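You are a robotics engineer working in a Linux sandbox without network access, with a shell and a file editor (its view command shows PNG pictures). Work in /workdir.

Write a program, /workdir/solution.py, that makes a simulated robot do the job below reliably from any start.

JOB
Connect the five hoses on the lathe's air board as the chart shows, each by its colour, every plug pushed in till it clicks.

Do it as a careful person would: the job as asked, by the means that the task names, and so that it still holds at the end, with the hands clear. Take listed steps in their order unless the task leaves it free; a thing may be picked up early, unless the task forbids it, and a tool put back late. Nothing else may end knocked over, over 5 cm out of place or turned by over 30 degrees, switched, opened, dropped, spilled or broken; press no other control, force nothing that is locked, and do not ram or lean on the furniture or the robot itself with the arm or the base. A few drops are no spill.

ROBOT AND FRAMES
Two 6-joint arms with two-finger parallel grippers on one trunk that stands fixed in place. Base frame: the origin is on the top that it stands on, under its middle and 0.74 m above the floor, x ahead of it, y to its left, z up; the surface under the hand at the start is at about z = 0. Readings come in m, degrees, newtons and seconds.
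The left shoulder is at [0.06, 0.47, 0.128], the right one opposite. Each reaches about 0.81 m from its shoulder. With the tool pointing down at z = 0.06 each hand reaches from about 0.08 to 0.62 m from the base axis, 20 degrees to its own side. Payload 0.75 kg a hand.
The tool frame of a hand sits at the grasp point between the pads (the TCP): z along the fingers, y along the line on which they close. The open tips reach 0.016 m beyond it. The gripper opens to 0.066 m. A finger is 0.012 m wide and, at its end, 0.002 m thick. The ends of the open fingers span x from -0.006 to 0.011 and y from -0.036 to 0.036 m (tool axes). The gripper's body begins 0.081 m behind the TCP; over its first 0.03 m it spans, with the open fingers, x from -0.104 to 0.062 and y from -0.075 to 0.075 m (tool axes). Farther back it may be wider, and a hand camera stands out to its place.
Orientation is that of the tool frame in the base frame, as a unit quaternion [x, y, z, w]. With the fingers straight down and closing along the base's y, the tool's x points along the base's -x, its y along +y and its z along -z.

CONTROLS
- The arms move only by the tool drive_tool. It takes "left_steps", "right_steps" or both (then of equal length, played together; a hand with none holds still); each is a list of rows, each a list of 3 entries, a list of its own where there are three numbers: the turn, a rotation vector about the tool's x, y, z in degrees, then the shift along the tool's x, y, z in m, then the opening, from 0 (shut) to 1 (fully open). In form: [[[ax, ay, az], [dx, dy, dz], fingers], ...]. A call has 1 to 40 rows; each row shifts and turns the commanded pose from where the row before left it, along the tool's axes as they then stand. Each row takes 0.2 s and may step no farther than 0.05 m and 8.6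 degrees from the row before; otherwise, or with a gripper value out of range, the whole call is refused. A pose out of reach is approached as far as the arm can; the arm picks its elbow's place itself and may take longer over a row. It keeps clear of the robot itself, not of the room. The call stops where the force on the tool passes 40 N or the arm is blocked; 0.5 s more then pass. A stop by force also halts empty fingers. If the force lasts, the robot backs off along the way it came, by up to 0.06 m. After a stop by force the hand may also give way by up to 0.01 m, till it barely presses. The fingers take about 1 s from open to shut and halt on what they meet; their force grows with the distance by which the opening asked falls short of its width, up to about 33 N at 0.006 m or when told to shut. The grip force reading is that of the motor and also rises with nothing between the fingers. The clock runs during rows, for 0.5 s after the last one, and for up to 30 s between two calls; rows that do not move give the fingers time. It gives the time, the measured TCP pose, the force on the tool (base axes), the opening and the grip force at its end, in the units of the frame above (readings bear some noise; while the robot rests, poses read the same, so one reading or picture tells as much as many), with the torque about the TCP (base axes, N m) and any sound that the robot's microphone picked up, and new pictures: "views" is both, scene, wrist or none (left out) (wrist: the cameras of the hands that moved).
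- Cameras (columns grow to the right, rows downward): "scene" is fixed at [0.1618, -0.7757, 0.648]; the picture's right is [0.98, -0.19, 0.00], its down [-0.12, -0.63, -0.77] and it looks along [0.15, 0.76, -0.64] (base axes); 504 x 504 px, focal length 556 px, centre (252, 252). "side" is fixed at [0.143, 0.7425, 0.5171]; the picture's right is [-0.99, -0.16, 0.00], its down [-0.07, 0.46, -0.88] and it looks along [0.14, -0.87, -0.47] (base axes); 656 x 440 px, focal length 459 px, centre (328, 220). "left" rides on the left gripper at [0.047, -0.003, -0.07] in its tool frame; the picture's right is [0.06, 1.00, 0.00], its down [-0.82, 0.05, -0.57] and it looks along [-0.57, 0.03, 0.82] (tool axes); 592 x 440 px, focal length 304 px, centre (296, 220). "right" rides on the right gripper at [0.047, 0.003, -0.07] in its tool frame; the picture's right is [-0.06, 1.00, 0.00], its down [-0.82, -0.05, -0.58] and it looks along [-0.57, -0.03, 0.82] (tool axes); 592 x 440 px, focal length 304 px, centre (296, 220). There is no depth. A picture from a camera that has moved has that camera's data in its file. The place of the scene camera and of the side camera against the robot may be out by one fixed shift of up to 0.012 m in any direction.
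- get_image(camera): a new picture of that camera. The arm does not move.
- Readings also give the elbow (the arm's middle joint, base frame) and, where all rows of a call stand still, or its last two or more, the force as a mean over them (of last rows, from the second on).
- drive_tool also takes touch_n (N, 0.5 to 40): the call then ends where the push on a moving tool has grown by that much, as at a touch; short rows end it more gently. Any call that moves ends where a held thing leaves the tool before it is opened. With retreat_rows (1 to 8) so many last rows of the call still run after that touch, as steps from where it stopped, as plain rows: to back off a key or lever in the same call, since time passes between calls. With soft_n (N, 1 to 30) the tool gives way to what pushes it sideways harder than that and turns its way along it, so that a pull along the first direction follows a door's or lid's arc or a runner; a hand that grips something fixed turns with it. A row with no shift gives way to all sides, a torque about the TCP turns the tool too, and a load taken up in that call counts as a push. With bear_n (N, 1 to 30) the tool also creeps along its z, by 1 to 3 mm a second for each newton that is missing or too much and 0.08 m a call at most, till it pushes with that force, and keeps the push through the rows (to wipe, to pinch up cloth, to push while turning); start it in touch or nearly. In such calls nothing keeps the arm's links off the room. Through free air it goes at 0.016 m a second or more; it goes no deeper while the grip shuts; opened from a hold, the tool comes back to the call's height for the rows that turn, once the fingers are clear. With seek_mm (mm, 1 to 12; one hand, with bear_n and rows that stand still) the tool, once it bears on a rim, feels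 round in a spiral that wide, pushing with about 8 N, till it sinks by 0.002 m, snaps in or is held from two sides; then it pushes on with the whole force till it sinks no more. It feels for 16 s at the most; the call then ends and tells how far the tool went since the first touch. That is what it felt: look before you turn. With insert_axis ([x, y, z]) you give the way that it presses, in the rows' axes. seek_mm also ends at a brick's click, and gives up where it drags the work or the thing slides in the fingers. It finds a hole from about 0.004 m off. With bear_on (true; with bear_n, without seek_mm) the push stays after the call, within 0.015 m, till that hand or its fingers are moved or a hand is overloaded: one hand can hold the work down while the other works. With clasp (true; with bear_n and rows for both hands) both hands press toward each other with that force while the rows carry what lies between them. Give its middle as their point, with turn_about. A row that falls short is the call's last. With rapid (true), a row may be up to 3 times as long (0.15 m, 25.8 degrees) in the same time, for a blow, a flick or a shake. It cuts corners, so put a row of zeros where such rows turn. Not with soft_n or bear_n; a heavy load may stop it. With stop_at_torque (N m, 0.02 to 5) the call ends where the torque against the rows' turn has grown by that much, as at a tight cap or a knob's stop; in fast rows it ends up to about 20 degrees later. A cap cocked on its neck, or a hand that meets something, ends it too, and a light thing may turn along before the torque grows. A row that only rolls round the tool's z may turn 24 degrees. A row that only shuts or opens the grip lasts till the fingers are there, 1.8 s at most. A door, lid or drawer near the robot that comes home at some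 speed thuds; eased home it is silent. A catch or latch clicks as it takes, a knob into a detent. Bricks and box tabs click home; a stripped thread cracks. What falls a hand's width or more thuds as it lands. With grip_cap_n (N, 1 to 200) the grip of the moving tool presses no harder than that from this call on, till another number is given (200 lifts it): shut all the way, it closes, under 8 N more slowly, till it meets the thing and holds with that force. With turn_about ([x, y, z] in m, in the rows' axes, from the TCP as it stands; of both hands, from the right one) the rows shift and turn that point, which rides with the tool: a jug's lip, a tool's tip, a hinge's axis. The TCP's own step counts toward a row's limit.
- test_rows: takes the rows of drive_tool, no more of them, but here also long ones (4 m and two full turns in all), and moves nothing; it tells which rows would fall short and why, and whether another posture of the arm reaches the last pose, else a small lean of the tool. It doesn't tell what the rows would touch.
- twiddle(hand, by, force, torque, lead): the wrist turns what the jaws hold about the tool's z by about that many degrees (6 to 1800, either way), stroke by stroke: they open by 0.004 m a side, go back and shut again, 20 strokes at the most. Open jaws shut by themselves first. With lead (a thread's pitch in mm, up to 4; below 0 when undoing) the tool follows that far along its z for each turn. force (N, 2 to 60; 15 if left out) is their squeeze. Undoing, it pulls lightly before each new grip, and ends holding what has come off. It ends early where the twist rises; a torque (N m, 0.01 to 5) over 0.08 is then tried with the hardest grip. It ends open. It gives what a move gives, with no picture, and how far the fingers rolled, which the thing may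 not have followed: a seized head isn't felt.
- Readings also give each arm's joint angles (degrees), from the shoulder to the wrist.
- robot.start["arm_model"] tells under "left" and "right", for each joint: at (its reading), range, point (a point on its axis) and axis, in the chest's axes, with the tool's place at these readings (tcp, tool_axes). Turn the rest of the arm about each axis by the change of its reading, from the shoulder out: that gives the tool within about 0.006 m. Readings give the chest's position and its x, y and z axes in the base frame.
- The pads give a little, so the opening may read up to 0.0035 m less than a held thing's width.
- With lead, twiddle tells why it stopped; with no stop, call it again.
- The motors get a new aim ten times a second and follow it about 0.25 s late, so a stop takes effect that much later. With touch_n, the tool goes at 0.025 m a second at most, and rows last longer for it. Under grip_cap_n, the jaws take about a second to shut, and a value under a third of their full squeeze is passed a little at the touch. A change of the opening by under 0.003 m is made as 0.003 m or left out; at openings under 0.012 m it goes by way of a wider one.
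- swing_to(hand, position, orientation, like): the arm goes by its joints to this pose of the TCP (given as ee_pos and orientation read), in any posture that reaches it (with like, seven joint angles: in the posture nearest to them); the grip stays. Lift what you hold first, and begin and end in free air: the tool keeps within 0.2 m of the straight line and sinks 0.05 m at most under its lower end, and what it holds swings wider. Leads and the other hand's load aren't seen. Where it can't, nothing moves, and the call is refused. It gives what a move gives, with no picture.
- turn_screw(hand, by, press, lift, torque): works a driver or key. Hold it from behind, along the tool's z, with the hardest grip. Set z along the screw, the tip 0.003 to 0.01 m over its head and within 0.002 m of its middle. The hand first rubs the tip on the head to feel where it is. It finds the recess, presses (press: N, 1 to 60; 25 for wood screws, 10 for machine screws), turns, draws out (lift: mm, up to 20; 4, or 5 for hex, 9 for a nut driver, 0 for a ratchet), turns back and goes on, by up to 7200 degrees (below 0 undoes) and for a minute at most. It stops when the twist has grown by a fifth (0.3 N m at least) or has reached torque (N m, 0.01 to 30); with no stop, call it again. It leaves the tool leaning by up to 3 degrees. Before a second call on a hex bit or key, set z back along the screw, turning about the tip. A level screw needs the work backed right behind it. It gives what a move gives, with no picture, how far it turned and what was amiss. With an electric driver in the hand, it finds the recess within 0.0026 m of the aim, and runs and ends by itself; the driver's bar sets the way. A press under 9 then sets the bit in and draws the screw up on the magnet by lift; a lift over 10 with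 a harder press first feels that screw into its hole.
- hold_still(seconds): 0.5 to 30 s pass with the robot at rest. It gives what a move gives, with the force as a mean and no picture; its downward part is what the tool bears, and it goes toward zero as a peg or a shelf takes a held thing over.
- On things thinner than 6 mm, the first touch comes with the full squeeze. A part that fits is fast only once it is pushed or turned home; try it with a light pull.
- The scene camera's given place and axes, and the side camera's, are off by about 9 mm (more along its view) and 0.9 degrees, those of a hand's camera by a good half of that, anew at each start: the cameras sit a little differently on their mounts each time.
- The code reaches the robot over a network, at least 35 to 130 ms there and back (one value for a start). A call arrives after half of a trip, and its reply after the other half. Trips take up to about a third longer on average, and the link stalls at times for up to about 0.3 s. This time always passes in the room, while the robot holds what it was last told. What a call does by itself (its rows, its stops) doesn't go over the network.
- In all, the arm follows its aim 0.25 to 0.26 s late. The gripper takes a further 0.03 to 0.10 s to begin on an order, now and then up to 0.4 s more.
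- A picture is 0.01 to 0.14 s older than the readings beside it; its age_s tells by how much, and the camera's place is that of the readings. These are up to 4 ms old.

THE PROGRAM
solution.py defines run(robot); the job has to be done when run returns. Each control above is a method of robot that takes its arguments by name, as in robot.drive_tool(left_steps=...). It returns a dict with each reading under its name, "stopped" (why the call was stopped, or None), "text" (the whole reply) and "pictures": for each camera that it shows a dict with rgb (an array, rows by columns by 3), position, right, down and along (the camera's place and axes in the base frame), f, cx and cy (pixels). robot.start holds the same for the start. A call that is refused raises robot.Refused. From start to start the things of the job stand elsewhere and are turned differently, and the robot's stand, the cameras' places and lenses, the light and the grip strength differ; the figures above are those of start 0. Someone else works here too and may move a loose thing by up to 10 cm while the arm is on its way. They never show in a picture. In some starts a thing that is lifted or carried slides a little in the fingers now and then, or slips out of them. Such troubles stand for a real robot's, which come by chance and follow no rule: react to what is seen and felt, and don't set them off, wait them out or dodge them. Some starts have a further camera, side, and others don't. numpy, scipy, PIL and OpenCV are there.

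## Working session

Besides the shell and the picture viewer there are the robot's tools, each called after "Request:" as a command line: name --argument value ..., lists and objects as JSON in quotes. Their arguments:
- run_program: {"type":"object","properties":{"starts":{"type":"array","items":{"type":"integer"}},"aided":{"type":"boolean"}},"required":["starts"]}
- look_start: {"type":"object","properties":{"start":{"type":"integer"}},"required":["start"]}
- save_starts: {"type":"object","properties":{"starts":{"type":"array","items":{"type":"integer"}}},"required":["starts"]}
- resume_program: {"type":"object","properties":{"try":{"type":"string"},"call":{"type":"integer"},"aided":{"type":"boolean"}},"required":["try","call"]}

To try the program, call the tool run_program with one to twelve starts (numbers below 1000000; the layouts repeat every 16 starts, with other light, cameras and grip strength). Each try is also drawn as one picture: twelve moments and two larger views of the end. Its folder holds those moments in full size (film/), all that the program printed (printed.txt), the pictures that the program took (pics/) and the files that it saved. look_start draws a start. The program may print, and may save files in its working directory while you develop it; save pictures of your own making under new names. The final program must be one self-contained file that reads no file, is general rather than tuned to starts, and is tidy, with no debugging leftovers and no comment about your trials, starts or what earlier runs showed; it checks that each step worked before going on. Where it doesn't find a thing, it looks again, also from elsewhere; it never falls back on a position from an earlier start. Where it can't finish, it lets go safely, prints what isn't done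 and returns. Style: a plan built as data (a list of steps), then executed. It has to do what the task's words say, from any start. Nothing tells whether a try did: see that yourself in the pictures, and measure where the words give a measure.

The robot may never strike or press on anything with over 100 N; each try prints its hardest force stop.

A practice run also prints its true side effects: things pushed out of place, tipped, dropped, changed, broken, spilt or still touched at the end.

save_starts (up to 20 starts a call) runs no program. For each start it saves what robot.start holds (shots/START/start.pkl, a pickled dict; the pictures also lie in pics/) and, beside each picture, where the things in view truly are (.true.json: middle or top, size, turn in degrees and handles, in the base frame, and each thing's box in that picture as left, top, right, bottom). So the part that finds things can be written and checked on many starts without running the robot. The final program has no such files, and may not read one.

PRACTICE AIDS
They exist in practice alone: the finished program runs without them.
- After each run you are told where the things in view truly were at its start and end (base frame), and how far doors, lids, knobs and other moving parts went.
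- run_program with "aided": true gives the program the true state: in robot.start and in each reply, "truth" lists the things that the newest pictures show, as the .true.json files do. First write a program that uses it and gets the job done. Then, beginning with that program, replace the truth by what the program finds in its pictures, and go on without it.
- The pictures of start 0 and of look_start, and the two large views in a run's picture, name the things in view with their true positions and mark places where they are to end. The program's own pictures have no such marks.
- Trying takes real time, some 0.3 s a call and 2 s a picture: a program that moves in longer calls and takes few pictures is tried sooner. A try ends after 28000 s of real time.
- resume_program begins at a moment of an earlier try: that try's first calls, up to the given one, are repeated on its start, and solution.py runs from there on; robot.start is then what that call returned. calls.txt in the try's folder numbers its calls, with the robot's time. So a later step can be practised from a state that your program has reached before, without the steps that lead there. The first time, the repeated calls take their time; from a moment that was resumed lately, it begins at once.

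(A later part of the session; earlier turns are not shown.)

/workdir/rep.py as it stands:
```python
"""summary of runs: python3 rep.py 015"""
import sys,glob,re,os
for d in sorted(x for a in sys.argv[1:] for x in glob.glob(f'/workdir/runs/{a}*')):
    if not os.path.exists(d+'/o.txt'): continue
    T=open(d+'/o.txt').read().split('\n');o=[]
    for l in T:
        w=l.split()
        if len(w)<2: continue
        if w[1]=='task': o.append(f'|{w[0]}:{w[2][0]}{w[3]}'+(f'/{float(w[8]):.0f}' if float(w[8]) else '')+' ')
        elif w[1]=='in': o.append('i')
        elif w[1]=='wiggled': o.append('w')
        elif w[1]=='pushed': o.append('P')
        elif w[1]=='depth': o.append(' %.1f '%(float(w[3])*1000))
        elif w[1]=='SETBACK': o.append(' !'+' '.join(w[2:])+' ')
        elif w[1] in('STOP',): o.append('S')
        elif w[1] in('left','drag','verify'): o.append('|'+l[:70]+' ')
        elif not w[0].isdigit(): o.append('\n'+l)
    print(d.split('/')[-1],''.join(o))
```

Request:
run_program --starts '[0,1,14,2]' --aided true

```text
start 0: the program ran to its end; ended at 365 s after 179 calls; force stops 0; side effects: none; picture: runs/015_start0/film.png
truly, at the start (base frame, m): blue hose middle [0.181, 0.119, 0.004]; blue hose plug middle [0.181, 0.29, 0.007], turned -127.0 degrees; blue hose plug middle [0.181, -0.052, 0.007], turned -114.0 degrees; yellow hose middle [0.293, 0.143, 0.004]; yellow hose plug middle [0.313, 0.312, 0.007], turned -128.0 degrees; yellow hose plug middle [0.273, -0.027, 0.007], turned -132.0 degrees; white hose middle [0.345, -0.07, 0.004]; white hose plug middle [0.306, 0.096, 0.007], turned -110.0 degrees; white hose plug middle [0.385, -0.237, 0.007], turned -108.0 degrees; red hose middle [0.179, -0.213,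 0.004]; red hose plug middle [0.139, -0.047, 0.007], turned -115.0 degrees; red hose plug middle [0.219, -0.379, 0.007], turned -105.0 degrees; green hose middle [0.263, -0.239, 0.004]; green hose plug middle [0.233, -0.07, 0.007], turned -114.0 degrees; green hose plug middle [0.293, -0.407, 0.007], turned -112.0 degrees; hose chart middle [0.644, -0.06, 0.193], turned -90.0 degrees
truly, at the end (base frame, m): blue hose middle [0.33, 0.156, 0.038]; blue hose plug middle [0.415, 0.23, 0.046], turned 82.0 degrees; blue hose plug middle [0.416, 0.075, 0.046], turned 100.0 degrees; yellow hose middle [0.327, 0.091, 0.042]; yellow hose plug middle [0.415, 0.15, 0.047], turned 85.0 degrees; yellow hose plug middle [0.416, 0.025, 0.046], turned -103.0 degrees; white hose middle [0.345, -0.07, 0.004]; white hose plug middle [0.306, 0.096, 0.007], turned -110.0 degrees; white hose plug middle [0.385, -0.237, 0.007], turned -108.0 degrees; red hose middle [0.327, -0.21, 0.041]; red hose plug middle [0.414, -0.145, 0.047], turned 51.0 degrees; red hose plug middle [0.415, -0.28, 0.046], turned 175.0 degrees; green hose middle [0.329, -0.27, 0.037]; green hose plug middle [0.414, -0.195, 0.046], turned 92.0 degrees; green hose plug middle [0.415, -0.35, 0.046], turned 90.0 degrees; black filter knob middle [0.1, 0.71, 0.159], turned -90.0 degrees

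start 1: the program ran to its end; ended at 494 s after 255 calls; force stops 1, the hardest at 40 N; side effects: none; picture: runs/015_start1/film.png
truly, at the start (base frame, m): blue hose middle [0.194, 0.101, 0.004]; blue hose plug middle [0.213, 0.271, 0.007], turned -125.0 degrees; blue hose plug middle [0.167, -0.068, 0.007], turned -126.0 degrees; yellow hose middle [0.233, 0.165, 0.006]; yellow hose plug middle [0.285, 0.328, 0.007], turned -131.0 degrees; yellow hose plug middle [0.157, 0.013, 0.008], turned 61.0 degrees; white hose middle [0.35, -0.12, 0.012]; white hose plug middle [0.392, 0.041, 0.008], turned 175.0 degrees; white hose plug middle [0.254, -0.256, 0.008], turned -43.0 degrees; red hose middle [0.308, -0.189, 0.004]; red hose plug middle [0.31, -0.018, 0.007], turned -130.0 degrees; red hose plug middle [0.306, -0.36, 0.007], turned -120.0 degrees; green hose middle [0.343, -0.307, 0.005]; green hose plug middle [0.351, -0.137, 0.007], turned 177.0 degrees; green hose plug middle [0.329, -0.478, 0.007], turned -6.0 degrees; hose chart middle [0.644, -0.06, 0.193], turned -90.0 degrees
truly, at the end (base frame, m): blue hose middle [0.326, 0.122, 0.034]; blue hose plug middle [0.415, 0.23, 0.046], turned 115.0 degrees; blue hose plug middle [0.265, -0.027, 0.012], turned 4.0 degrees; yellow hose middle [0.339, 0.059, 0.04]; yellow hose plug middle [0.416, 0.149, 0.046], turned 92.0 degrees; yellow hose plug middle [0.415, 0.024, 0.046], turned 92.0 degrees; white hose middle [0.326, -0.053, 0.035]; white hose plug middle [0.414, -0.024, 0.046], turned -92.0 degrees; white hose plug middle [0.415, -0.095, 0.047], turned -90.0 degrees; red hose middle [0.327, -0.209, 0.039]; red hose plug middle [0.415, -0.145, 0.047], turned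 60.0 degrees; red hose plug middle [0.415, -0.28, 0.046], turned 63.0 degrees; green hose middle [0.33, -0.27, 0.034]; green hose plug middle [0.415, -0.195, 0.045], turned 99.0 degrees; green hose plug middle [0.415, -0.35, 0.046], turned 90.0 degrees; run capacitor middle [0.45, -0.735, 0.044], turned -90.0 degrees

start 14: the program ran to its end; ended at 759 s after 421 calls; force stops 1, the hardest at 40 N; side effects: none; picture: runs/015_start14/film.png
truly, at the start (base frame, m): blue hose middle [0.127, 0.06, 0.004]; blue hose plug middle [0.069, 0.221, 0.007], turned -107.0 degrees; blue hose plug middle [0.184, -0.101, 0.007], turned -95.0 degrees; yellow hose middle [0.397, 0.142, 0.005]; yellow hose plug middle [0.407, 0.312, 0.007], turned 174.0 degrees; yellow hose plug middle [0.396, -0.029, 0.007], turned 2.0 degrees; white hose middle [0.376, -0.039, 0.004]; white hose plug middle [0.364, 0.131, 0.007], turned -125.0 degrees; white hose plug middle [0.391, -0.209, 0.007], turned -74.0 degrees; red hose middle [0.243, -0.274, 0.004]; red hose plug middle [0.242, -0.103, 0.007], turned -129.0 degrees; red hose plug middle [0.244, -0.445, 0.007], turned -119.0 degrees; green hose middle [0.375, -0.279, 0.01]; green hose plug middle [0.42, -0.115, 0.008], turned -14.0 degrees; green hose plug middle [0.335, -0.445, 0.007], turned 166.0 degrees; hose chart middle [0.644, -0.06, 0.193], turned -90.0 degrees
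truly, at the end (base frame, m): blue hose middle [0.337, 0.135, 0.037]; blue hose plug middle [0.415, 0.075, 0.046], turned 128.0 degrees; blue hose plug middle [0.415, 0.23, 0.046], turned -48.0 degrees; yellow hose middle [0.327, 0.074, 0.038]; yellow hose plug middle [0.416, 0.149, 0.046], turned 92.0 degrees; yellow hose plug middle [0.413, 0.024, 0.045], turned 65.0 degrees; white hose middle [0.329, -0.076, 0.033]; white hose plug middle [0.416, -0.025, 0.046], turned -90.0 degrees; white hose plug middle [0.414, -0.095, 0.047], turned -89.0 degrees; red hose middle [0.336, -0.188, 0.038]; red hose plug middle [0.416, -0.144, 0.046], turned 146.0 degrees; red hose plug middle [0.416, -0.279, 0.046], turned 91.0 degrees; green hose middle [0.328, -0.272, 0.046]; green hose plug middle [0.414, -0.195, 0.047], turned 90.0 degrees; green hose plug middle [0.415, -0.35, 0.046], turned 89.0 degrees; black filter knob middle [0.1, 0.71, 0.159], turned -90.0 degrees

start 2: the program ran to its end; ended at 341 s after 168 calls; force stops 1, the hardest at 48 N; side effects: none; picture: runs/015_start2/film.png
truly, at the start (base frame, m): blue hose middle [0.063, 0.131, 0.004]; blue hose plug middle [0.045, 0.301, 0.007], turned -121.0 degrees; blue hose plug middle [0.081, -0.039, 0.007], turned -108.0 degrees; yellow hose middle [0.239, 0.151, 0.004]; yellow hose plug middle [0.228, 0.321, 0.007], turned -116.0 degrees; yellow hose plug middle [0.251, -0.02, 0.007], turned -120.0 degrees; white hose middle [0.272, -0.077, 0.004]; white hose plug middle [0.289, 0.093, 0.007], turned -134.0 degrees; white hose plug middle [0.254, -0.247, 0.007], turned -132.0 degrees; red hose middle [0.198, -0.186, 0.004]; red hose plug middle [0.201, -0.016, 0.007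], turned -132.0 degrees; red hose plug middle [0.203, -0.357, 0.007], turned -161.0 degrees; green hose middle [0.204, -0.279, 0.007]; green hose plug middle [0.245, -0.114, 0.008], turned 68.0 degrees; green hose plug middle [0.185, -0.449, 0.007], turned -116.0 degrees; hose chart middle [0.544, -0.06, 0.193], turned -90.0 degrees
truly, at the end (base frame, m): blue hose middle [0.242, 0.244, 0.028]; blue hose plug middle [0.316, 0.23, 0.047], turned -56.0 degrees; blue hose plug middle [0.261, 0.142, 0.007], turned 170.0 degrees; yellow hose middle [0.271, 0.12, 0.031]; yellow hose plug middle [0.315, 0.15, 0.046], turned -71.0 degrees; yellow hose plug middle [0.316, 0.025, 0.045], turned -80.0 degrees; white hose middle [0.225, -0.005, 0.02]; white hose plug middle [0.278, 0.126, 0.008], turned 128.0 degrees; white hose plug middle [0.315, -0.095, 0.047], turned -96.0 degrees; red hose middle [0.23, -0.209, 0.031]; red hose plug middle [0.315, -0.145, 0.046], turned -89.0 degrees; red hose plug middle [0.316, -0.28, 0.046], turned 96.0 degrees; green hose middle [0.19, -0.255, 0.016]; green hose plug middle [0.218, -0.087, 0.008], turned -13.0 degrees; green hose plug middle [0.171, -0.424, 0.008], turned 176.0 degrees; g clamp middle [0.55, 0.4, 0.013], turned -105.0 degrees
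```

```bash
cd /workdir; python3 rep.py 015
```

```text
015_start0 |8:rGAUGE  !the yellow plug is no longer where it was seen |14:rOPEN iwP 7.7 |34:rB iP 6.9 |54:rCLOSE iP 7.7 |73:rA iwP 7.5 |95:lOUT iwP 8.2 |115:lSUPPLY iP 8.4 |133:lGAUGE iP 8.4 |151:lTEST/10 iwP 7.8 |179 left [P VALVE] 
015_start1 |8:lOUT iP 8.5 |26:lTEST iwiwiwP 8.2 |70:lGAUGE/-10 iP 7.6 |88:rP/-28  !the white plug is no longer where it was seen |94:rCLOSE iP 7.6 |112:rB/-10 iwP 6.0  7.2 |139:rOPEN iwP 7.4 |161:rP  !the white plug has slipped |173:lVALVE iP 7.1 |195:rA iwP 8.4 |217:rP  !the white plug has slipped |229:lP iSP 8.3 |255 left [SUPPLY] 
015_start14 |8:lOUT iwiwiwiwP 8.1 |58:lSUPPLY iP 8.5 |79:lGAUGE/28  !the arm stopped short: left hand out of reach, approached as far as the arm can |85:rGAUGE/28 iP 7.0 |103:lTEST/10 iwiP 7.9 |133:lVALVE/-10  !the arm stopped short: stopped in row 19 (left hand): the force on the tool passed its limit at 40 N (the readings are from after the stop); the commanded pose is now the measured one |145:rA iP 8.7 |166:rCLOSE/-10 iwiwiwiwiwiwiwiw !the red plug does not enter port CLOSE |249:rCLOSE iwiwiwiwiwiwiwP 8.2 |324:rP/10 iwP 8.2 |347:rVALVE iwiP 8.1 |374:rOPEN/10 iwiwP 7.6 |404:rB iwP 7.5 |421 left [] 
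015_start2 |8:lGAUGE/10 iP 3.8  7.6 |34:lTEST/-10 iP 7.9 |55:rP/10  !the white plug has slipped |67:rA iP 8.2 |86:rCLOSE iP 8.6 |108:lP iP 8.6 |129:lOUT/-10 iwiP 8.7 |168 left [OPEN VALVE SUPPLY B] 
```

```bash
cd /workdir && ls && wc -l src/*.py && cat src/a_head.py src/b_arm.py
```

```text
__pycache__
an_j.py
anj.py
ank.py
build.py
cal1.pkl
cal1.py
colstat.py
dev.py
devrun.py
ed.py
exp2.py
exp_head.py
kin.py
mont.py
pics
rep.py
runs
shots
solution.py
src
start0
t_cal.py
t_hand.py
truthplot.py
v
viewlog.py
vl.py
z.py
  101 src/a_head.py
  176 src/b_arm.py
  116 src/c_see.py
  135 src/d_plug.py
  119 src/e_cal.py
   82 src/f_bench.py
  137 src/g_plan.py
  339 src/h_job.py
 1205 total
"""Connect the five air hoses to the lathe's air board.

Every plug is found with a hand camera, taken by its sleeve, brought onto its
port's axis by looking at plug and port together, pushed home and checked.
Lengths are in metres and angles in radians; poses are 4 x 4 matrices.
"""
import itertools
from dataclasses import dataclass, field
from functools import cached_property

import cv2
import numpy as np
from scipy import ndimage
from scipy.spatial.transform import Rotation

DEG = np.pi / 180
X, Y, Z = np.eye(3)

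# The chart: which two ports each hose joins, left port first.
CHART = {
    "blue": ("OUT", "SUPPLY"),
    "yellow": ("TEST", "GAUGE"),
    "white": ("VALVE", "P"),
    "red": ("A", "CLOSE"),
    "green": ("B", "OPEN"),
}

# The board in its own frame: x into the face, y to the left, z up from the bench.
PORT_Y = {"OUT": 0.290, "TEST": 0.210, "SUPPLY": 0.135, "GAUGE": 0.085, "VALVE": 0.035,
          "P": -0.035, "A": -0.085, "B": -0.135, "CLOSE": -0.220, "OPEN": -0.290}
PORT_Z = 0.046
HEXAGON_RADIUS = 0.0104
HOLE_RADIUS = 0.0044

# A plug along its axis, from the sleeve's middle towards the tip.
SLEEVE_HALF, SLEEVE_RADIUS = 0.013, 0.0075
TIP, STEM_RADIUS = 0.025, 0.0035
TAIL, FERRULE_RADIUS = -0.021, 0.005
HOSE_LENGTH, HOSE_RADIUS = 0.30, 0.0035
SEAT_DEPTH = 0.007

MAX_GAP = 0.066
FINGERTIP, FINGERTIP_EDGE = 0.016, 0.008


class Setback(Exception):
    """A step did not work out; the plan is made anew."""


# ---------------------------------------------------------------- geometry

def unit(v):
    return v / np.linalg.norm(v, axis=-1, keepdims=True)


def wrap(angle):
    return (angle + np.pi) % (2 * np.pi) - np.pi


def turn(vector):
    return cv2.Rodrigues(np.asarray(vector, float))[0]


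def turn_vector(rotation):
    return Rotation.from_matrix(rotation).as_rotvec()


def turn_onto(a, b):
    """The smallest rotation that takes unit vector a to unit vector b."""
    axis = np.cross(a, b)
    sine = np.linalg.norm(axis)
    return turn(axis / max(sine, 1e-12) * np.arctan2(sine, a @ b))


def make_pose(position, rotation):
    pose = np.eye(4)
    pose[:3, :3], pose[:3, 3] = rotation, position
    return pose


def shifted(pose, shift):
    return make_pose(pose[:3, 3] + shift, pose[:3, :3])


def apply(pose, points):
    return np.asarray(points) @ pose[:3, :3].T + pose[:3, 3]


def heading(yaw):
    return np.array([np.cos(yaw), np.sin(yaw), 0.0])


def attitude(yaw, tilt, lean=0.0):
    """Tool orientation: fingers down, tilted towards `yaw`, leaning about that direction."""
    return turn(Z * yaw) @ turn(X * lean) @ turn(Y * (np.pi - tilt))


def attitude_angles(rotation):
    yaw, lean, pitch = Rotation.from_matrix(rotation @ turn(-Y * np.pi)).as_euler("ZXY")
    return np.array([yaw, -pitch, lean])


# ---------------------------------------------------------------- arms

class Arm:
    """One arm: its kinematics, the pose last commanded and the play of its joints."""

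    # Half the angle by which each joint's aim can move before the joint follows.
    PLAY = np.array([0.10, 0.75, 0.38, 0.12, 0.15, 0.10]) * DEG
    STIFFNESS = np.array([180.0, 200.0, 330.0, 75.0, 200.0, 20.0])  # N m / rad

    def __init__(self, name, start):
        self.name = name
        self.side = 1 if name == "left" else -1
        model = start["arm_model"][name]
        points = np.array(model["point"])
        self.shoulder = points[1] + start["chest position"]
        upper = points[3] - points[1]
        self.lengths = np.linalg.norm([upper, points[5] - points[3], model["tcp"] - points[5]], axis=1)
        self.crook = np.arctan2(np.hypot(*upper[:2]), upper[2]) - model["at"][1] * DEG
        self.limits = np.delete(model["range"], 2, axis=0) * DEG
        self.read(start)
        self.aim = self.pose
        self.sag = np.zeros(6)
        self.opening = MAX_GAP

    def read(self, reply):
        rotation = Rotation.from_quat(reply[self.name + "_orientation"]).as_matrix()
        self.pose = make_pose(reply[self.name + "_ee_pos"], rotation)
        self.gap = reply[self.name + "_finger_gap"]
        self.force = np.array(reply.get(self.name + "_mean force", reply[self.name + "_force"]))

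    def joints(self, pose):
        """Joint angles for a pose, elbow up and wrist bent down; a far pose stretches the arm."""
        upper, fore, hand = self.lengths
        wrist = pose[:3, 3] - hand * pose[:3, 2] - self.shoulder
        span = min(np.linalg.norm(wrist), upper + fore)
        bend = np.arccos(np.clip((span ** 2 - upper ** 2 - fore ** 2) / (2 * upper * fore), -1, 1))
        lift = np.arctan2(np.hypot(*wrist[:2]), wrist[2]) \
            - np.arctan2(fore * np.sin(bend), upper + fore * np.cos(bend))
        azimuth = np.arctan2(wrist[1], wrist[0])
        w = (turn(Z * azimuth) @ turn(Y * (lift + bend))).T @ pose[:3, :3]
        return np.array([azimuth, lift - self.crook, bend + self.crook, np.arctan2(w[1, 2], w[0, 2]),
                         np.arccos(np.clip(w[2, 2], -1, 1)), np.arctan2(w[2, 1], -w[2, 0])])

    def forward(self, q):
        upper, fore, hand = self.lengths
        base = turn(Z * q[0])
        forearm = base @ turn(Y * (q[1] + q[2]))
        tool = forearm @ turn(Z * q[3]) @ turn(Y * q[4]) @ turn(Z * q[5])
        elbow = self.shoulder + upper * (base @ turn(Y * (q[1] + self.crook)))[:, 2]
        return make_pose(elbow + fore * forearm[:, 2] + hand * tool[:, 2], tool)

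    def margin(self, pose):
        """The angle by which a pose keeps off joint limits, a stretched elbow and a straight wrist."""
        q = self.joints(pose)
        return min((q - self.limits[:, 0]).min(), (self.limits[:, 1] - q).min(),
                   q[2] - self.crook - 20 * DEG, q[4] - 12 * DEG)

    def angles(self, pose):
        """Yaw, tilt and lean of a pose, the yaw unwrapped as this arm's wrist takes it."""
        angles = attitude_angles(pose[:3, :3])
        q = self.joints(pose)
        about = q[0] - q[5]
        angles[0] = about + wrap(angles[0] - about)
        return angles

    def line(self, start, end, stride):
        """Poses from start to end, one for each row of the drive."""
        a, b = self.angles(start), self.angles(end)
        shift = end[:3, 3] - start[:3, 3]
        count = int(np.ceil(max(np.linalg.norm(shift) / stride, np.linalg.norm(b - a) / (7 * DEG), 0.5)))
        return [make_pose(start[:3, 3] + shift * t, attitude(*(a + (b - a) * t)))
                for t in np.arange(1, count + 1) / count]

    def aims(self, goals, stride):
        """Poses to command so that the tool, in spite of the play, passes through the goals."""
        path = [self.pose]
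        for goal in goals:
            path += self.line(path[-1], goal, stride)
        q = np.array([self.joints(pose) for pose in path])
        lead = np.clip(wrap(self.joints(self.aim) - q[0]) - self.sag, -self.PLAY, self.PLAY)
        aims = []
        for i in range(1, len(q)):
            step = wrap(q[i] - q[i - 1])
            lead = np.where(np.abs(step) > 0.02 * DEG, np.sign(step) * self.PLAY, lead)
            if i == 1 and stride < 0.02:
                aims.append(self.forward(q[0] + self.sag + lead))
            aims.append(self.forward(q[i] + self.sag + lead))
        return aims

    def pushing_aims(self, pose, way, forces):
        """Poses to command so that the tool, on its way to a pose and held up there, exerts these forces."""
        q = self.joints(pose)
        levers = np.array([(self.forward(q + 1e-4 * e) - pose)[:3, 3] for e in np.eye(6)]) / 1e-4
        onward = self.sag + np.sign(wrap(self.joints(shifted(pose, 0.002 * way)) - q)) * self.PLAY
        return [self.forward(q + onward + levers @ force / self.STIFFNESS) for force in forces]

    def rows(self, aims):
        rows = []
        for aim in aims:
            spin = turn_vector(self.aim[:3, :3].T @ aim[:3, :3])
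            shift = aim[:3, 3] - self.aim[:3, 3]
            count = int(max(np.linalg.norm(spin) / (8.5 * DEG), np.linalg.norm(shift) / 0.049)) + 1
            for i in range(count):
                axes = self.aim[:3, :3] @ turn(spin * i / count)
                rows.append([(spin / count / DEG).tolist(), (axes.T @ shift / count).tolist(), self.fingers()])
            self.aim = aim
        return rows

    def fingers(self):
        return float(np.clip(self.opening / MAX_GAP, 0, 1))

    def learn_sag(self, last_step):
        """After a free move, update where the middle of each joint's play lies."""
        lead = wrap(self.joints(self.aim) - self.joints(self.pose))
        self.sag = np.where(np.abs(last_step) > 0.12 * DEG, lead - np.sign(last_step) * self.PLAY,
                            np.clip(self.sag, lead - self.PLAY, lead + self.PLAY))


class Drive:
    """Moves the arms and keeps their readings and latest pictures."""

    def __init__(self, robot):
        self.robot = robot
        self.arms = [Arm(name, robot.start) for name in ("left", "right")]
        self.pictures = dict(robot.start["pictures"])

    def send(self, rows, look):
        """Play rows ({arm: rows}); returns why the robot stopped short, if it did."""
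        count = max(map(len, rows.values()))
        for first in range(0, count, 40):
            last = min(first + 40, count)
            steps = {arm.name + "_steps": (own + [self.rest(arm)] * count)[first:last]
                     for arm, own in rows.items()}
            reply = self.robot.drive_tool(**steps, views="wrist" if look and last == count else "none")
            self.pictures.update(reply["pictures"])
            for arm in self.arms:
                arm.read(reply)
            trouble = reply["stopped"] or next((key for key in reply if "out of reach" in key), None)
            if trouble:
                for arm in rows:
                    arm.aim, arm.sag = arm.pose, np.zeros(6)
                    if look and (reply["stopped"] or last < count):
                        self.pictures.update(self.robot.get_image(camera=arm.name)["pictures"])
                return trouble
        return None

    @staticmethod
    def rest(arm):
        return [[0, 0, 0], [0, 0, 0], arm.fingers()]

    def move(self, routes, stride=0.04, look=True, free=True):
        """Take arms through their goals ({arm: poses}); `free` says that nothing is touched."""
        rows, before = {}, {}
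        for arm, goals in routes.items():
            path = [arm.pose] + arm.line(([arm.pose] + goals)[-2], goals[-1], stride)
            before[arm] = arm.joints(path[max(0, len(path) - 4)])
            rows[arm] = arm.rows(arm.aims(goals, stride)) + [self.rest(arm)] * look
        trouble = self.send(rows, look)
        if free and not trouble:
            for arm in routes:
                arm.learn_sag(wrap(arm.joints(arm.pose) - before[arm]))
        return trouble

    def grip(self, arm, opening, look=False):
        arm.opening = opening
        return self.send({arm: [self.rest(arm)]}, look)


    def push(self, arm, pose, way, forces):
        return self.send({arm: arm.rows(arm.pushing_aims(pose, way, forces))}, False)

    def relax(self, arm, look=False):
        """Stop pushing: aim at where the arm is."""
        aim = arm.forward(arm.joints(arm.pose) + arm.sag)
        return self.send({arm: arm.rows(arm.line(arm.aim, aim, 0.006)) + [self.rest(arm)] * look}, look)
```

```bash
cd /workdir && cat src/c_see.py src/d_plug.py
```

```text
# ---------------------------------------------------------------- pictures

BENCH_TINT = np.array([0.883, 1.0, 0.891], np.float32)


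def ramp(value, low, high):
    return np.clip((value - low) / (high - low), 0, 1)


def camera_pose(picture):
    return make_pose(picture["position"], np.array([picture[key] for key in ("right", "down", "along")]).T)


class View:
    """A picture in balanced colours (the bench has brightness 1) with its camera's pose."""

    def __init__(self, picture, pose, gain=1.0):
        self.colour = cv2.GaussianBlur(picture["rgb"].astype(np.float32), (0, 0), 0.7) * np.float32(gain)
        self.focal = picture["f"]
        self.centre = np.array([picture["cx"], picture["cy"]]) - 0.5
        self.pose = pose

    @property
    def eye(self):
        return self.pose[:3, 3]

    @cached_property
    def likeness(self):
        """For each hose colour, how much each pixel looks like it. Brass counts as yellow."""
        bright = self.colour.max(axis=2)
        r, g, b = np.moveaxis(self.colour, 2, 0) / (bright + 0.08)
        grey = ramp(np.maximum(np.abs(r - b) / 2, np.abs(g - (r + b) / 2)), 0.085, 0.05)
        pale = ramp(self.colour.min(axis=2), 1.25, 1.45)
        return {"red": ramp(r - np.maximum(g, b), 0.15, 0.35),
                "blue": ramp(b - np.maximum(r, g), 0.12, 0.28),
                "green": ramp(g - np.maximum(r, b), 0.17, 0.28),
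                "yellow": ramp(np.minimum(r, 1.15 * g) - b, 0.12, 0.36) * ramp(r - g, -0.1, 0),
                "white": np.maximum(grey * ramp(bright, 0.5, 0.8), pale)}

    def project(self, points, pose=None):
        pose = self.pose if pose is None else pose
        local = (points - pose[:3, 3]) @ pose[:3, :3]
        return local[..., :2] / np.maximum(local[..., 2:], 1e-3) * self.focal + self.centre

    def sample(self, layer, points):
        """A layer's values where a 2D array of points shows; zero outside the picture."""
        return cv2.remap(layer, self.project(points).astype(np.float32), None, cv2.INTER_LINEAR)

    def on_level(self, height):
        """For each pixel, the point at which its ray meets a level plane, and that point's depth."""
        rows, columns = np.indices(self.colour.shape[:2])
        flat = (np.dstack([columns, rows]) - self.centre) / self.focal
        rays = np.dstack([flat, np.ones(rows.shape)]) @ self.pose[:3, :3].T
        depth = (height - self.eye[2]) / np.minimum(rays[..., 2], -1e-3)
        return self.eye + rays * depth[..., None], depth


def bench_gain(views):
    """The channel gains that give the bench its own tint and a brightness of 1."""
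    pixels = []
    for view in views:
        points, _ = view.on_level(0)
        near = (np.abs(points[..., 0] - 0.2) < 0.1) & (np.abs(points[..., 1]) < 0.35)
        pixels.append(view.colour[near])
    pixels = np.concatenate(pixels)
    lit = pixels[pixels[:, 1] > 0.6 * np.percentile(pixels[:, 1], 80)]
    return BENCH_TINT / np.median(lit / lit[:, 1:2], axis=0) / np.median(lit[:, 1])


def fingertip_pixels(views):
    """The ends of the open fingers: of what is dark in every view, the points highest in the picture."""
    dark = np.max([view.colour.max(axis=2) for view in views], axis=0) < 0.55
    labels, _ = ndimage.label(ndimage.binary_opening(dark))
    middle = dark.shape[1] // 2
    tips = []
    for columns in (slice(middle - 150, middle - 40), slice(middle + 40, middle + 150)):
        part = labels[:, columns]
        finger = np.argwhere(part == np.bincount(part[part > 0]).argmax())
        top = finger[finger[:, 0] <= finger[:, 0].min() + 1].mean(axis=0)
        tips.append([top[1] + columns.start, top[0]])
    return np.array(tips)


def hexagons(view, board, centre, half_size, step, plugged=False):
    """Port hexagons around a point of the board's face, as (match, point in the board's frame).

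    Of a plugged port only the part above and beside the stem is compared.
    """
    def grid(halves):
        return np.meshgrid(*(np.arange(-round(h / step), round(h / step) + 1) * step for h in halves))

    reach = 1.3 * HEXAGON_RADIUS
    y, z = grid([reach, reach])
    flats = np.maximum(np.abs(y), np.abs(y) / 2 + np.abs(z) * np.sqrt(0.75)) - HEXAGON_RADIUS * np.sqrt(0.75)
    pattern = ramp(flats, step, -step) * ramp(np.hypot(y, z) - HOLE_RADIUS, -step, step)
    weight = 1.0 * ((z > 0) & (np.hypot(y, z) > 1.3 * HOLE_RADIUS) if plugged else np.ones(y.shape))
    weight /= weight.sum()
    pattern -= np.sum(weight * pattern)
    pattern *= weight / np.sqrt(np.sum(weight * pattern ** 2))

    y, z = grid(np.add(half_size, reach))
    points = centre + np.dstack([0 * y, y, z])
    colour = view.sample(view.colour, apply(board, points))
    yellow = np.maximum(colour[..., :2].min(axis=2) - colour[..., 2], 0)
    variance = cv2.filter2D(yellow ** 2, -1, weight) - cv2.filter2D(yellow, -1, weight) ** 2
    match = cv2.filter2D(yellow, -1, pattern) / np.sqrt(variance + 0.02 ** 2)
    peaks = (match == ndimage.maximum_filter(match, len(pattern))) & (match > 0.65)
    margin = len(pattern) // 2
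    found = []
    for row, column in np.argwhere(peaks[margin:-margin, margin:-margin]) + margin:
        near = match[row - 1:row + 2, column - 1:column + 2]
        offset = [(a - c) / (2 * (a - 2 * b + c) - 1e-9) for a, b, c in (near[1], near[:, 1])]
        found.append((match[row, column], points[row, column] + np.r_[0, offset] * step))
    return sorted(found, key=lambda item: -item[0])


# ---------------------------------------------------------------- plugs in pictures

GOOD_MATCH = 0.42


@dataclass(eq=False)
class Plug:
    colour: str
    centre: np.ndarray  # the middle of the sleeve
    axis: np.ndarray  # towards the tip
    match: float = 0.0

    @property
    def tip(self):
        return self.centre + TIP * self.axis

    @property
    def yaw(self):
        return np.arctan2(self.axis[1], self.axis[0])

    @property
    def frame(self):
        across = unit(np.cross(Z, self.axis))
        return np.array([self.axis, across, np.cross(self.axis, across)]).T

    def moved(self, pose):
        return Plug(self.colour, apply(pose, self.centre), pose[:3, :3] @ self.axis, self.match)


def plug_outline(tip_nearer):
    """Points of a plug's outline: station, radius, angle from the camera's side, outward way, is brass.

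    The outward way is along the axis for a rim (1 or -1) and 0 for a flank.
    """
    def flanks(first, last, count, radius, brass):
        return [(s, radius, side * 90, 0, brass) for s in np.linspace(first, last, count) for side in (-1, 1)]

    def rim(station, radius, angles, way, brass):
        return [(station, radius, side * angle, way, brass) for angle in angles for side in (-1, 1)]

    near = 1 if tip_nearer else -1
    end = SLEEVE_HALF - 0.0004
    rows = flanks(-0.011, 0.011, 8, SLEEVE_RADIUS, False) \
        + rim(-near * end, SLEEVE_RADIUS - 0.0003, (8, 24, 40, 56, 72), -near, False) \
        + rim(near * end, SLEEVE_RADIUS - 0.0003, (105, 120, 135), near, False) \
        + rim(TIP - 0.0012, STEM_RADIUS * 0.75, (160, 120) if tip_nearer else (20, 60), 1, True)
    if tip_nearer:
        rows += flanks(0.015, 0.021, 3, STEM_RADIUS, True) + rim(SLEEVE_HALF, STEM_RADIUS, (20, 60), -1, True)
    else:
        rows += flanks(-0.019, -0.017, 2, 0.88 * FERRULE_RADIUS, True) \
            + rim(-SLEEVE_HALF, FERRULE_RADIUS, (15, 45, 75), 1, True)
    station, radius, angle, way, brass = np.array(rows).T
    return station[:, None], radius[:, None], angle[:, None] * DEG, way[:, None], brass > 0


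def plug_match(view, colour, centres, axes):
    """How well plugs at these places (all facing the camera alike) agree with the picture, from 0 to 1."""
    station, radius, angle, way, brass = plug_outline(np.mean(np.sum((view.eye - centres) * axes, axis=1)) > 0)
    centres, axes = centres[:, None], axes[:, None]
    side = unit(np.cross(axes, view.eye - centres))
    up = np.cross(side, axes)
    radial = np.cos(angle) * up + np.sin(angle) * side
    points = centres + station * axes + radius * radial
    rays = points - view.eye
    across = unit(np.cross(np.where(way == 0, axes, np.cross(axes, radial)), rays))
    across *= np.sign(np.sum(across * np.where(way == 0, radial, way * axes), axis=2, keepdims=True))
    pixel = across * np.linalg.norm(rays, axis=2, keepdims=True) / view.focal
    inside, outside = view.sample(view.colour, points - 1.3 * pixel), view.sample(view.colour, points + 1.3 * pixel)
    contrast = np.linalg.norm(inside - outside, axis=2) / (np.linalg.norm(inside + outside, axis=2) + 0.6)
    deep = points - pixel - 0.001 * across
    own = np.where(brass, view.sample(view.likeness["yellow"], deep), view.sample(view.likeness[colour], deep))
    beyond = np.where(brass, 0, view.sample(view.likeness[colour], points + pixel + 0.0012 * across))
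    return np.mean(own * (1 - 0.6 * beyond) * (0.15 + 0.85 * contrast / (contrast + 0.08)), axis=1)


def fit_plug(view, guess, spread, frame=np.eye(3), rounds=9, count=140):
    """Search around a guess for the plug that best agrees with the picture.

    `spread` gives the likely errors: three shifts and three turns along the axes of `frame`.
    """
    def place(trials):
        steps = trials * spread
        turned = Rotation.from_rotvec(steps[:, 3:] @ frame.T).apply(guess.axis)
        return guess.centre + steps[:, :3] @ frame.T, turned

    random = np.random.default_rng(0)
    mean, covariance = np.zeros(6), np.eye(6) * 1.5
    for _ in range(rounds):
        trials = random.multivariate_normal(mean, covariance, count)
        merit = plug_match(view, guess.colour, *place(trials)) - 0.004 * np.sum(trials ** 2, axis=1)
        best = trials[np.argsort(-merit)[:count // 8]]
        mean, covariance = best.mean(axis=0), 0.25 * covariance + 0.9 * np.cov(best.T)
    centres, axes = place(mean[None])
    return Plug(guess.colour, centres[0], axes[0], plug_match(view, guess.colour, centres, axes)[0])


def lying_plugs(view, colour, allowed):
    """Plugs of a colour that lie on the bench, within the pixels that are allowed."""
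    points, depth = view.on_level(SLEEVE_RADIUS)
    mask = ndimage.binary_closing(view.likeness[colour] > 0.5, iterations=1)
    half_width = cv2.distanceTransform(mask.astype(np.uint8), cv2.DIST_L2, 5) * depth / view.focal
    half_width = cv2.GaussianBlur(half_width, (0, 0), 1.5)
    bulges = (half_width == ndimage.maximum_filter(half_width, 9)) & allowed \
        & (half_width > 1.35 * HOSE_RADIUS) & (half_width < 2 * SLEEVE_RADIUS)
    axes = np.array([heading(yaw) for yaw in np.arange(0, 360, 12) * DEG])
    plugs = []
    for centre in points[bulges][np.argsort(-half_width[bulges])[:8]]:
        if any(np.linalg.norm(centre - plug.centre) < 0.02 for plug in plugs):
            continue
        fits = []
        for nearer in (True, False):
            ways = axes[(axes @ (view.eye - centre) > 0) == nearer]
            slid = (centre + np.arange(-3, 4)[:, None, None] * 0.003 * ways).reshape(-1, 3)
            ways = np.tile(ways, (7, 1))
            beyond = view.sample(view.likeness[colour], (slid + 0.036 * ways)[None])[0]
            matches = plug_match(view, colour, slid, ways) * (1 - 0.4 * beyond)
            fits.append(Plug(colour, slid[matches.argmax()], ways[matches.argmax()], matches.max()))
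        fits = [refit_lying(view, fit) for fit in fits if fit.match > 0.2]
        fits = [fit for fit in fits if fit.match > GOOD_MATCH and hose_behind(view, fit) > -0.3]
        plugs += sorted(fits, key=lambda fit: -fit.match - 0.2 * hose_behind(view, fit))[:1]
    return plugs


def hose_behind(view, plug):
    """From 1, if a hose of the plug's colour leaves its tail, to -1, if one seems to leave its tip."""
    stations = np.array([[-1], [1]]) * np.linspace(0.031, 0.040, 4)
    behind, ahead = view.sample(view.likeness[plug.colour], plug.centre + stations[..., None] * plug.axis)
    return behind.mean() - ahead.mean()


def refit_lying(view, guess):
    """Fit a plug that lies on the bench or on another hose."""
    return fit_plug(view, guess, np.array([0.003, 0.002, 0.0025, 0, 3 * DEG, 7 * DEG]), guess.frame)
```

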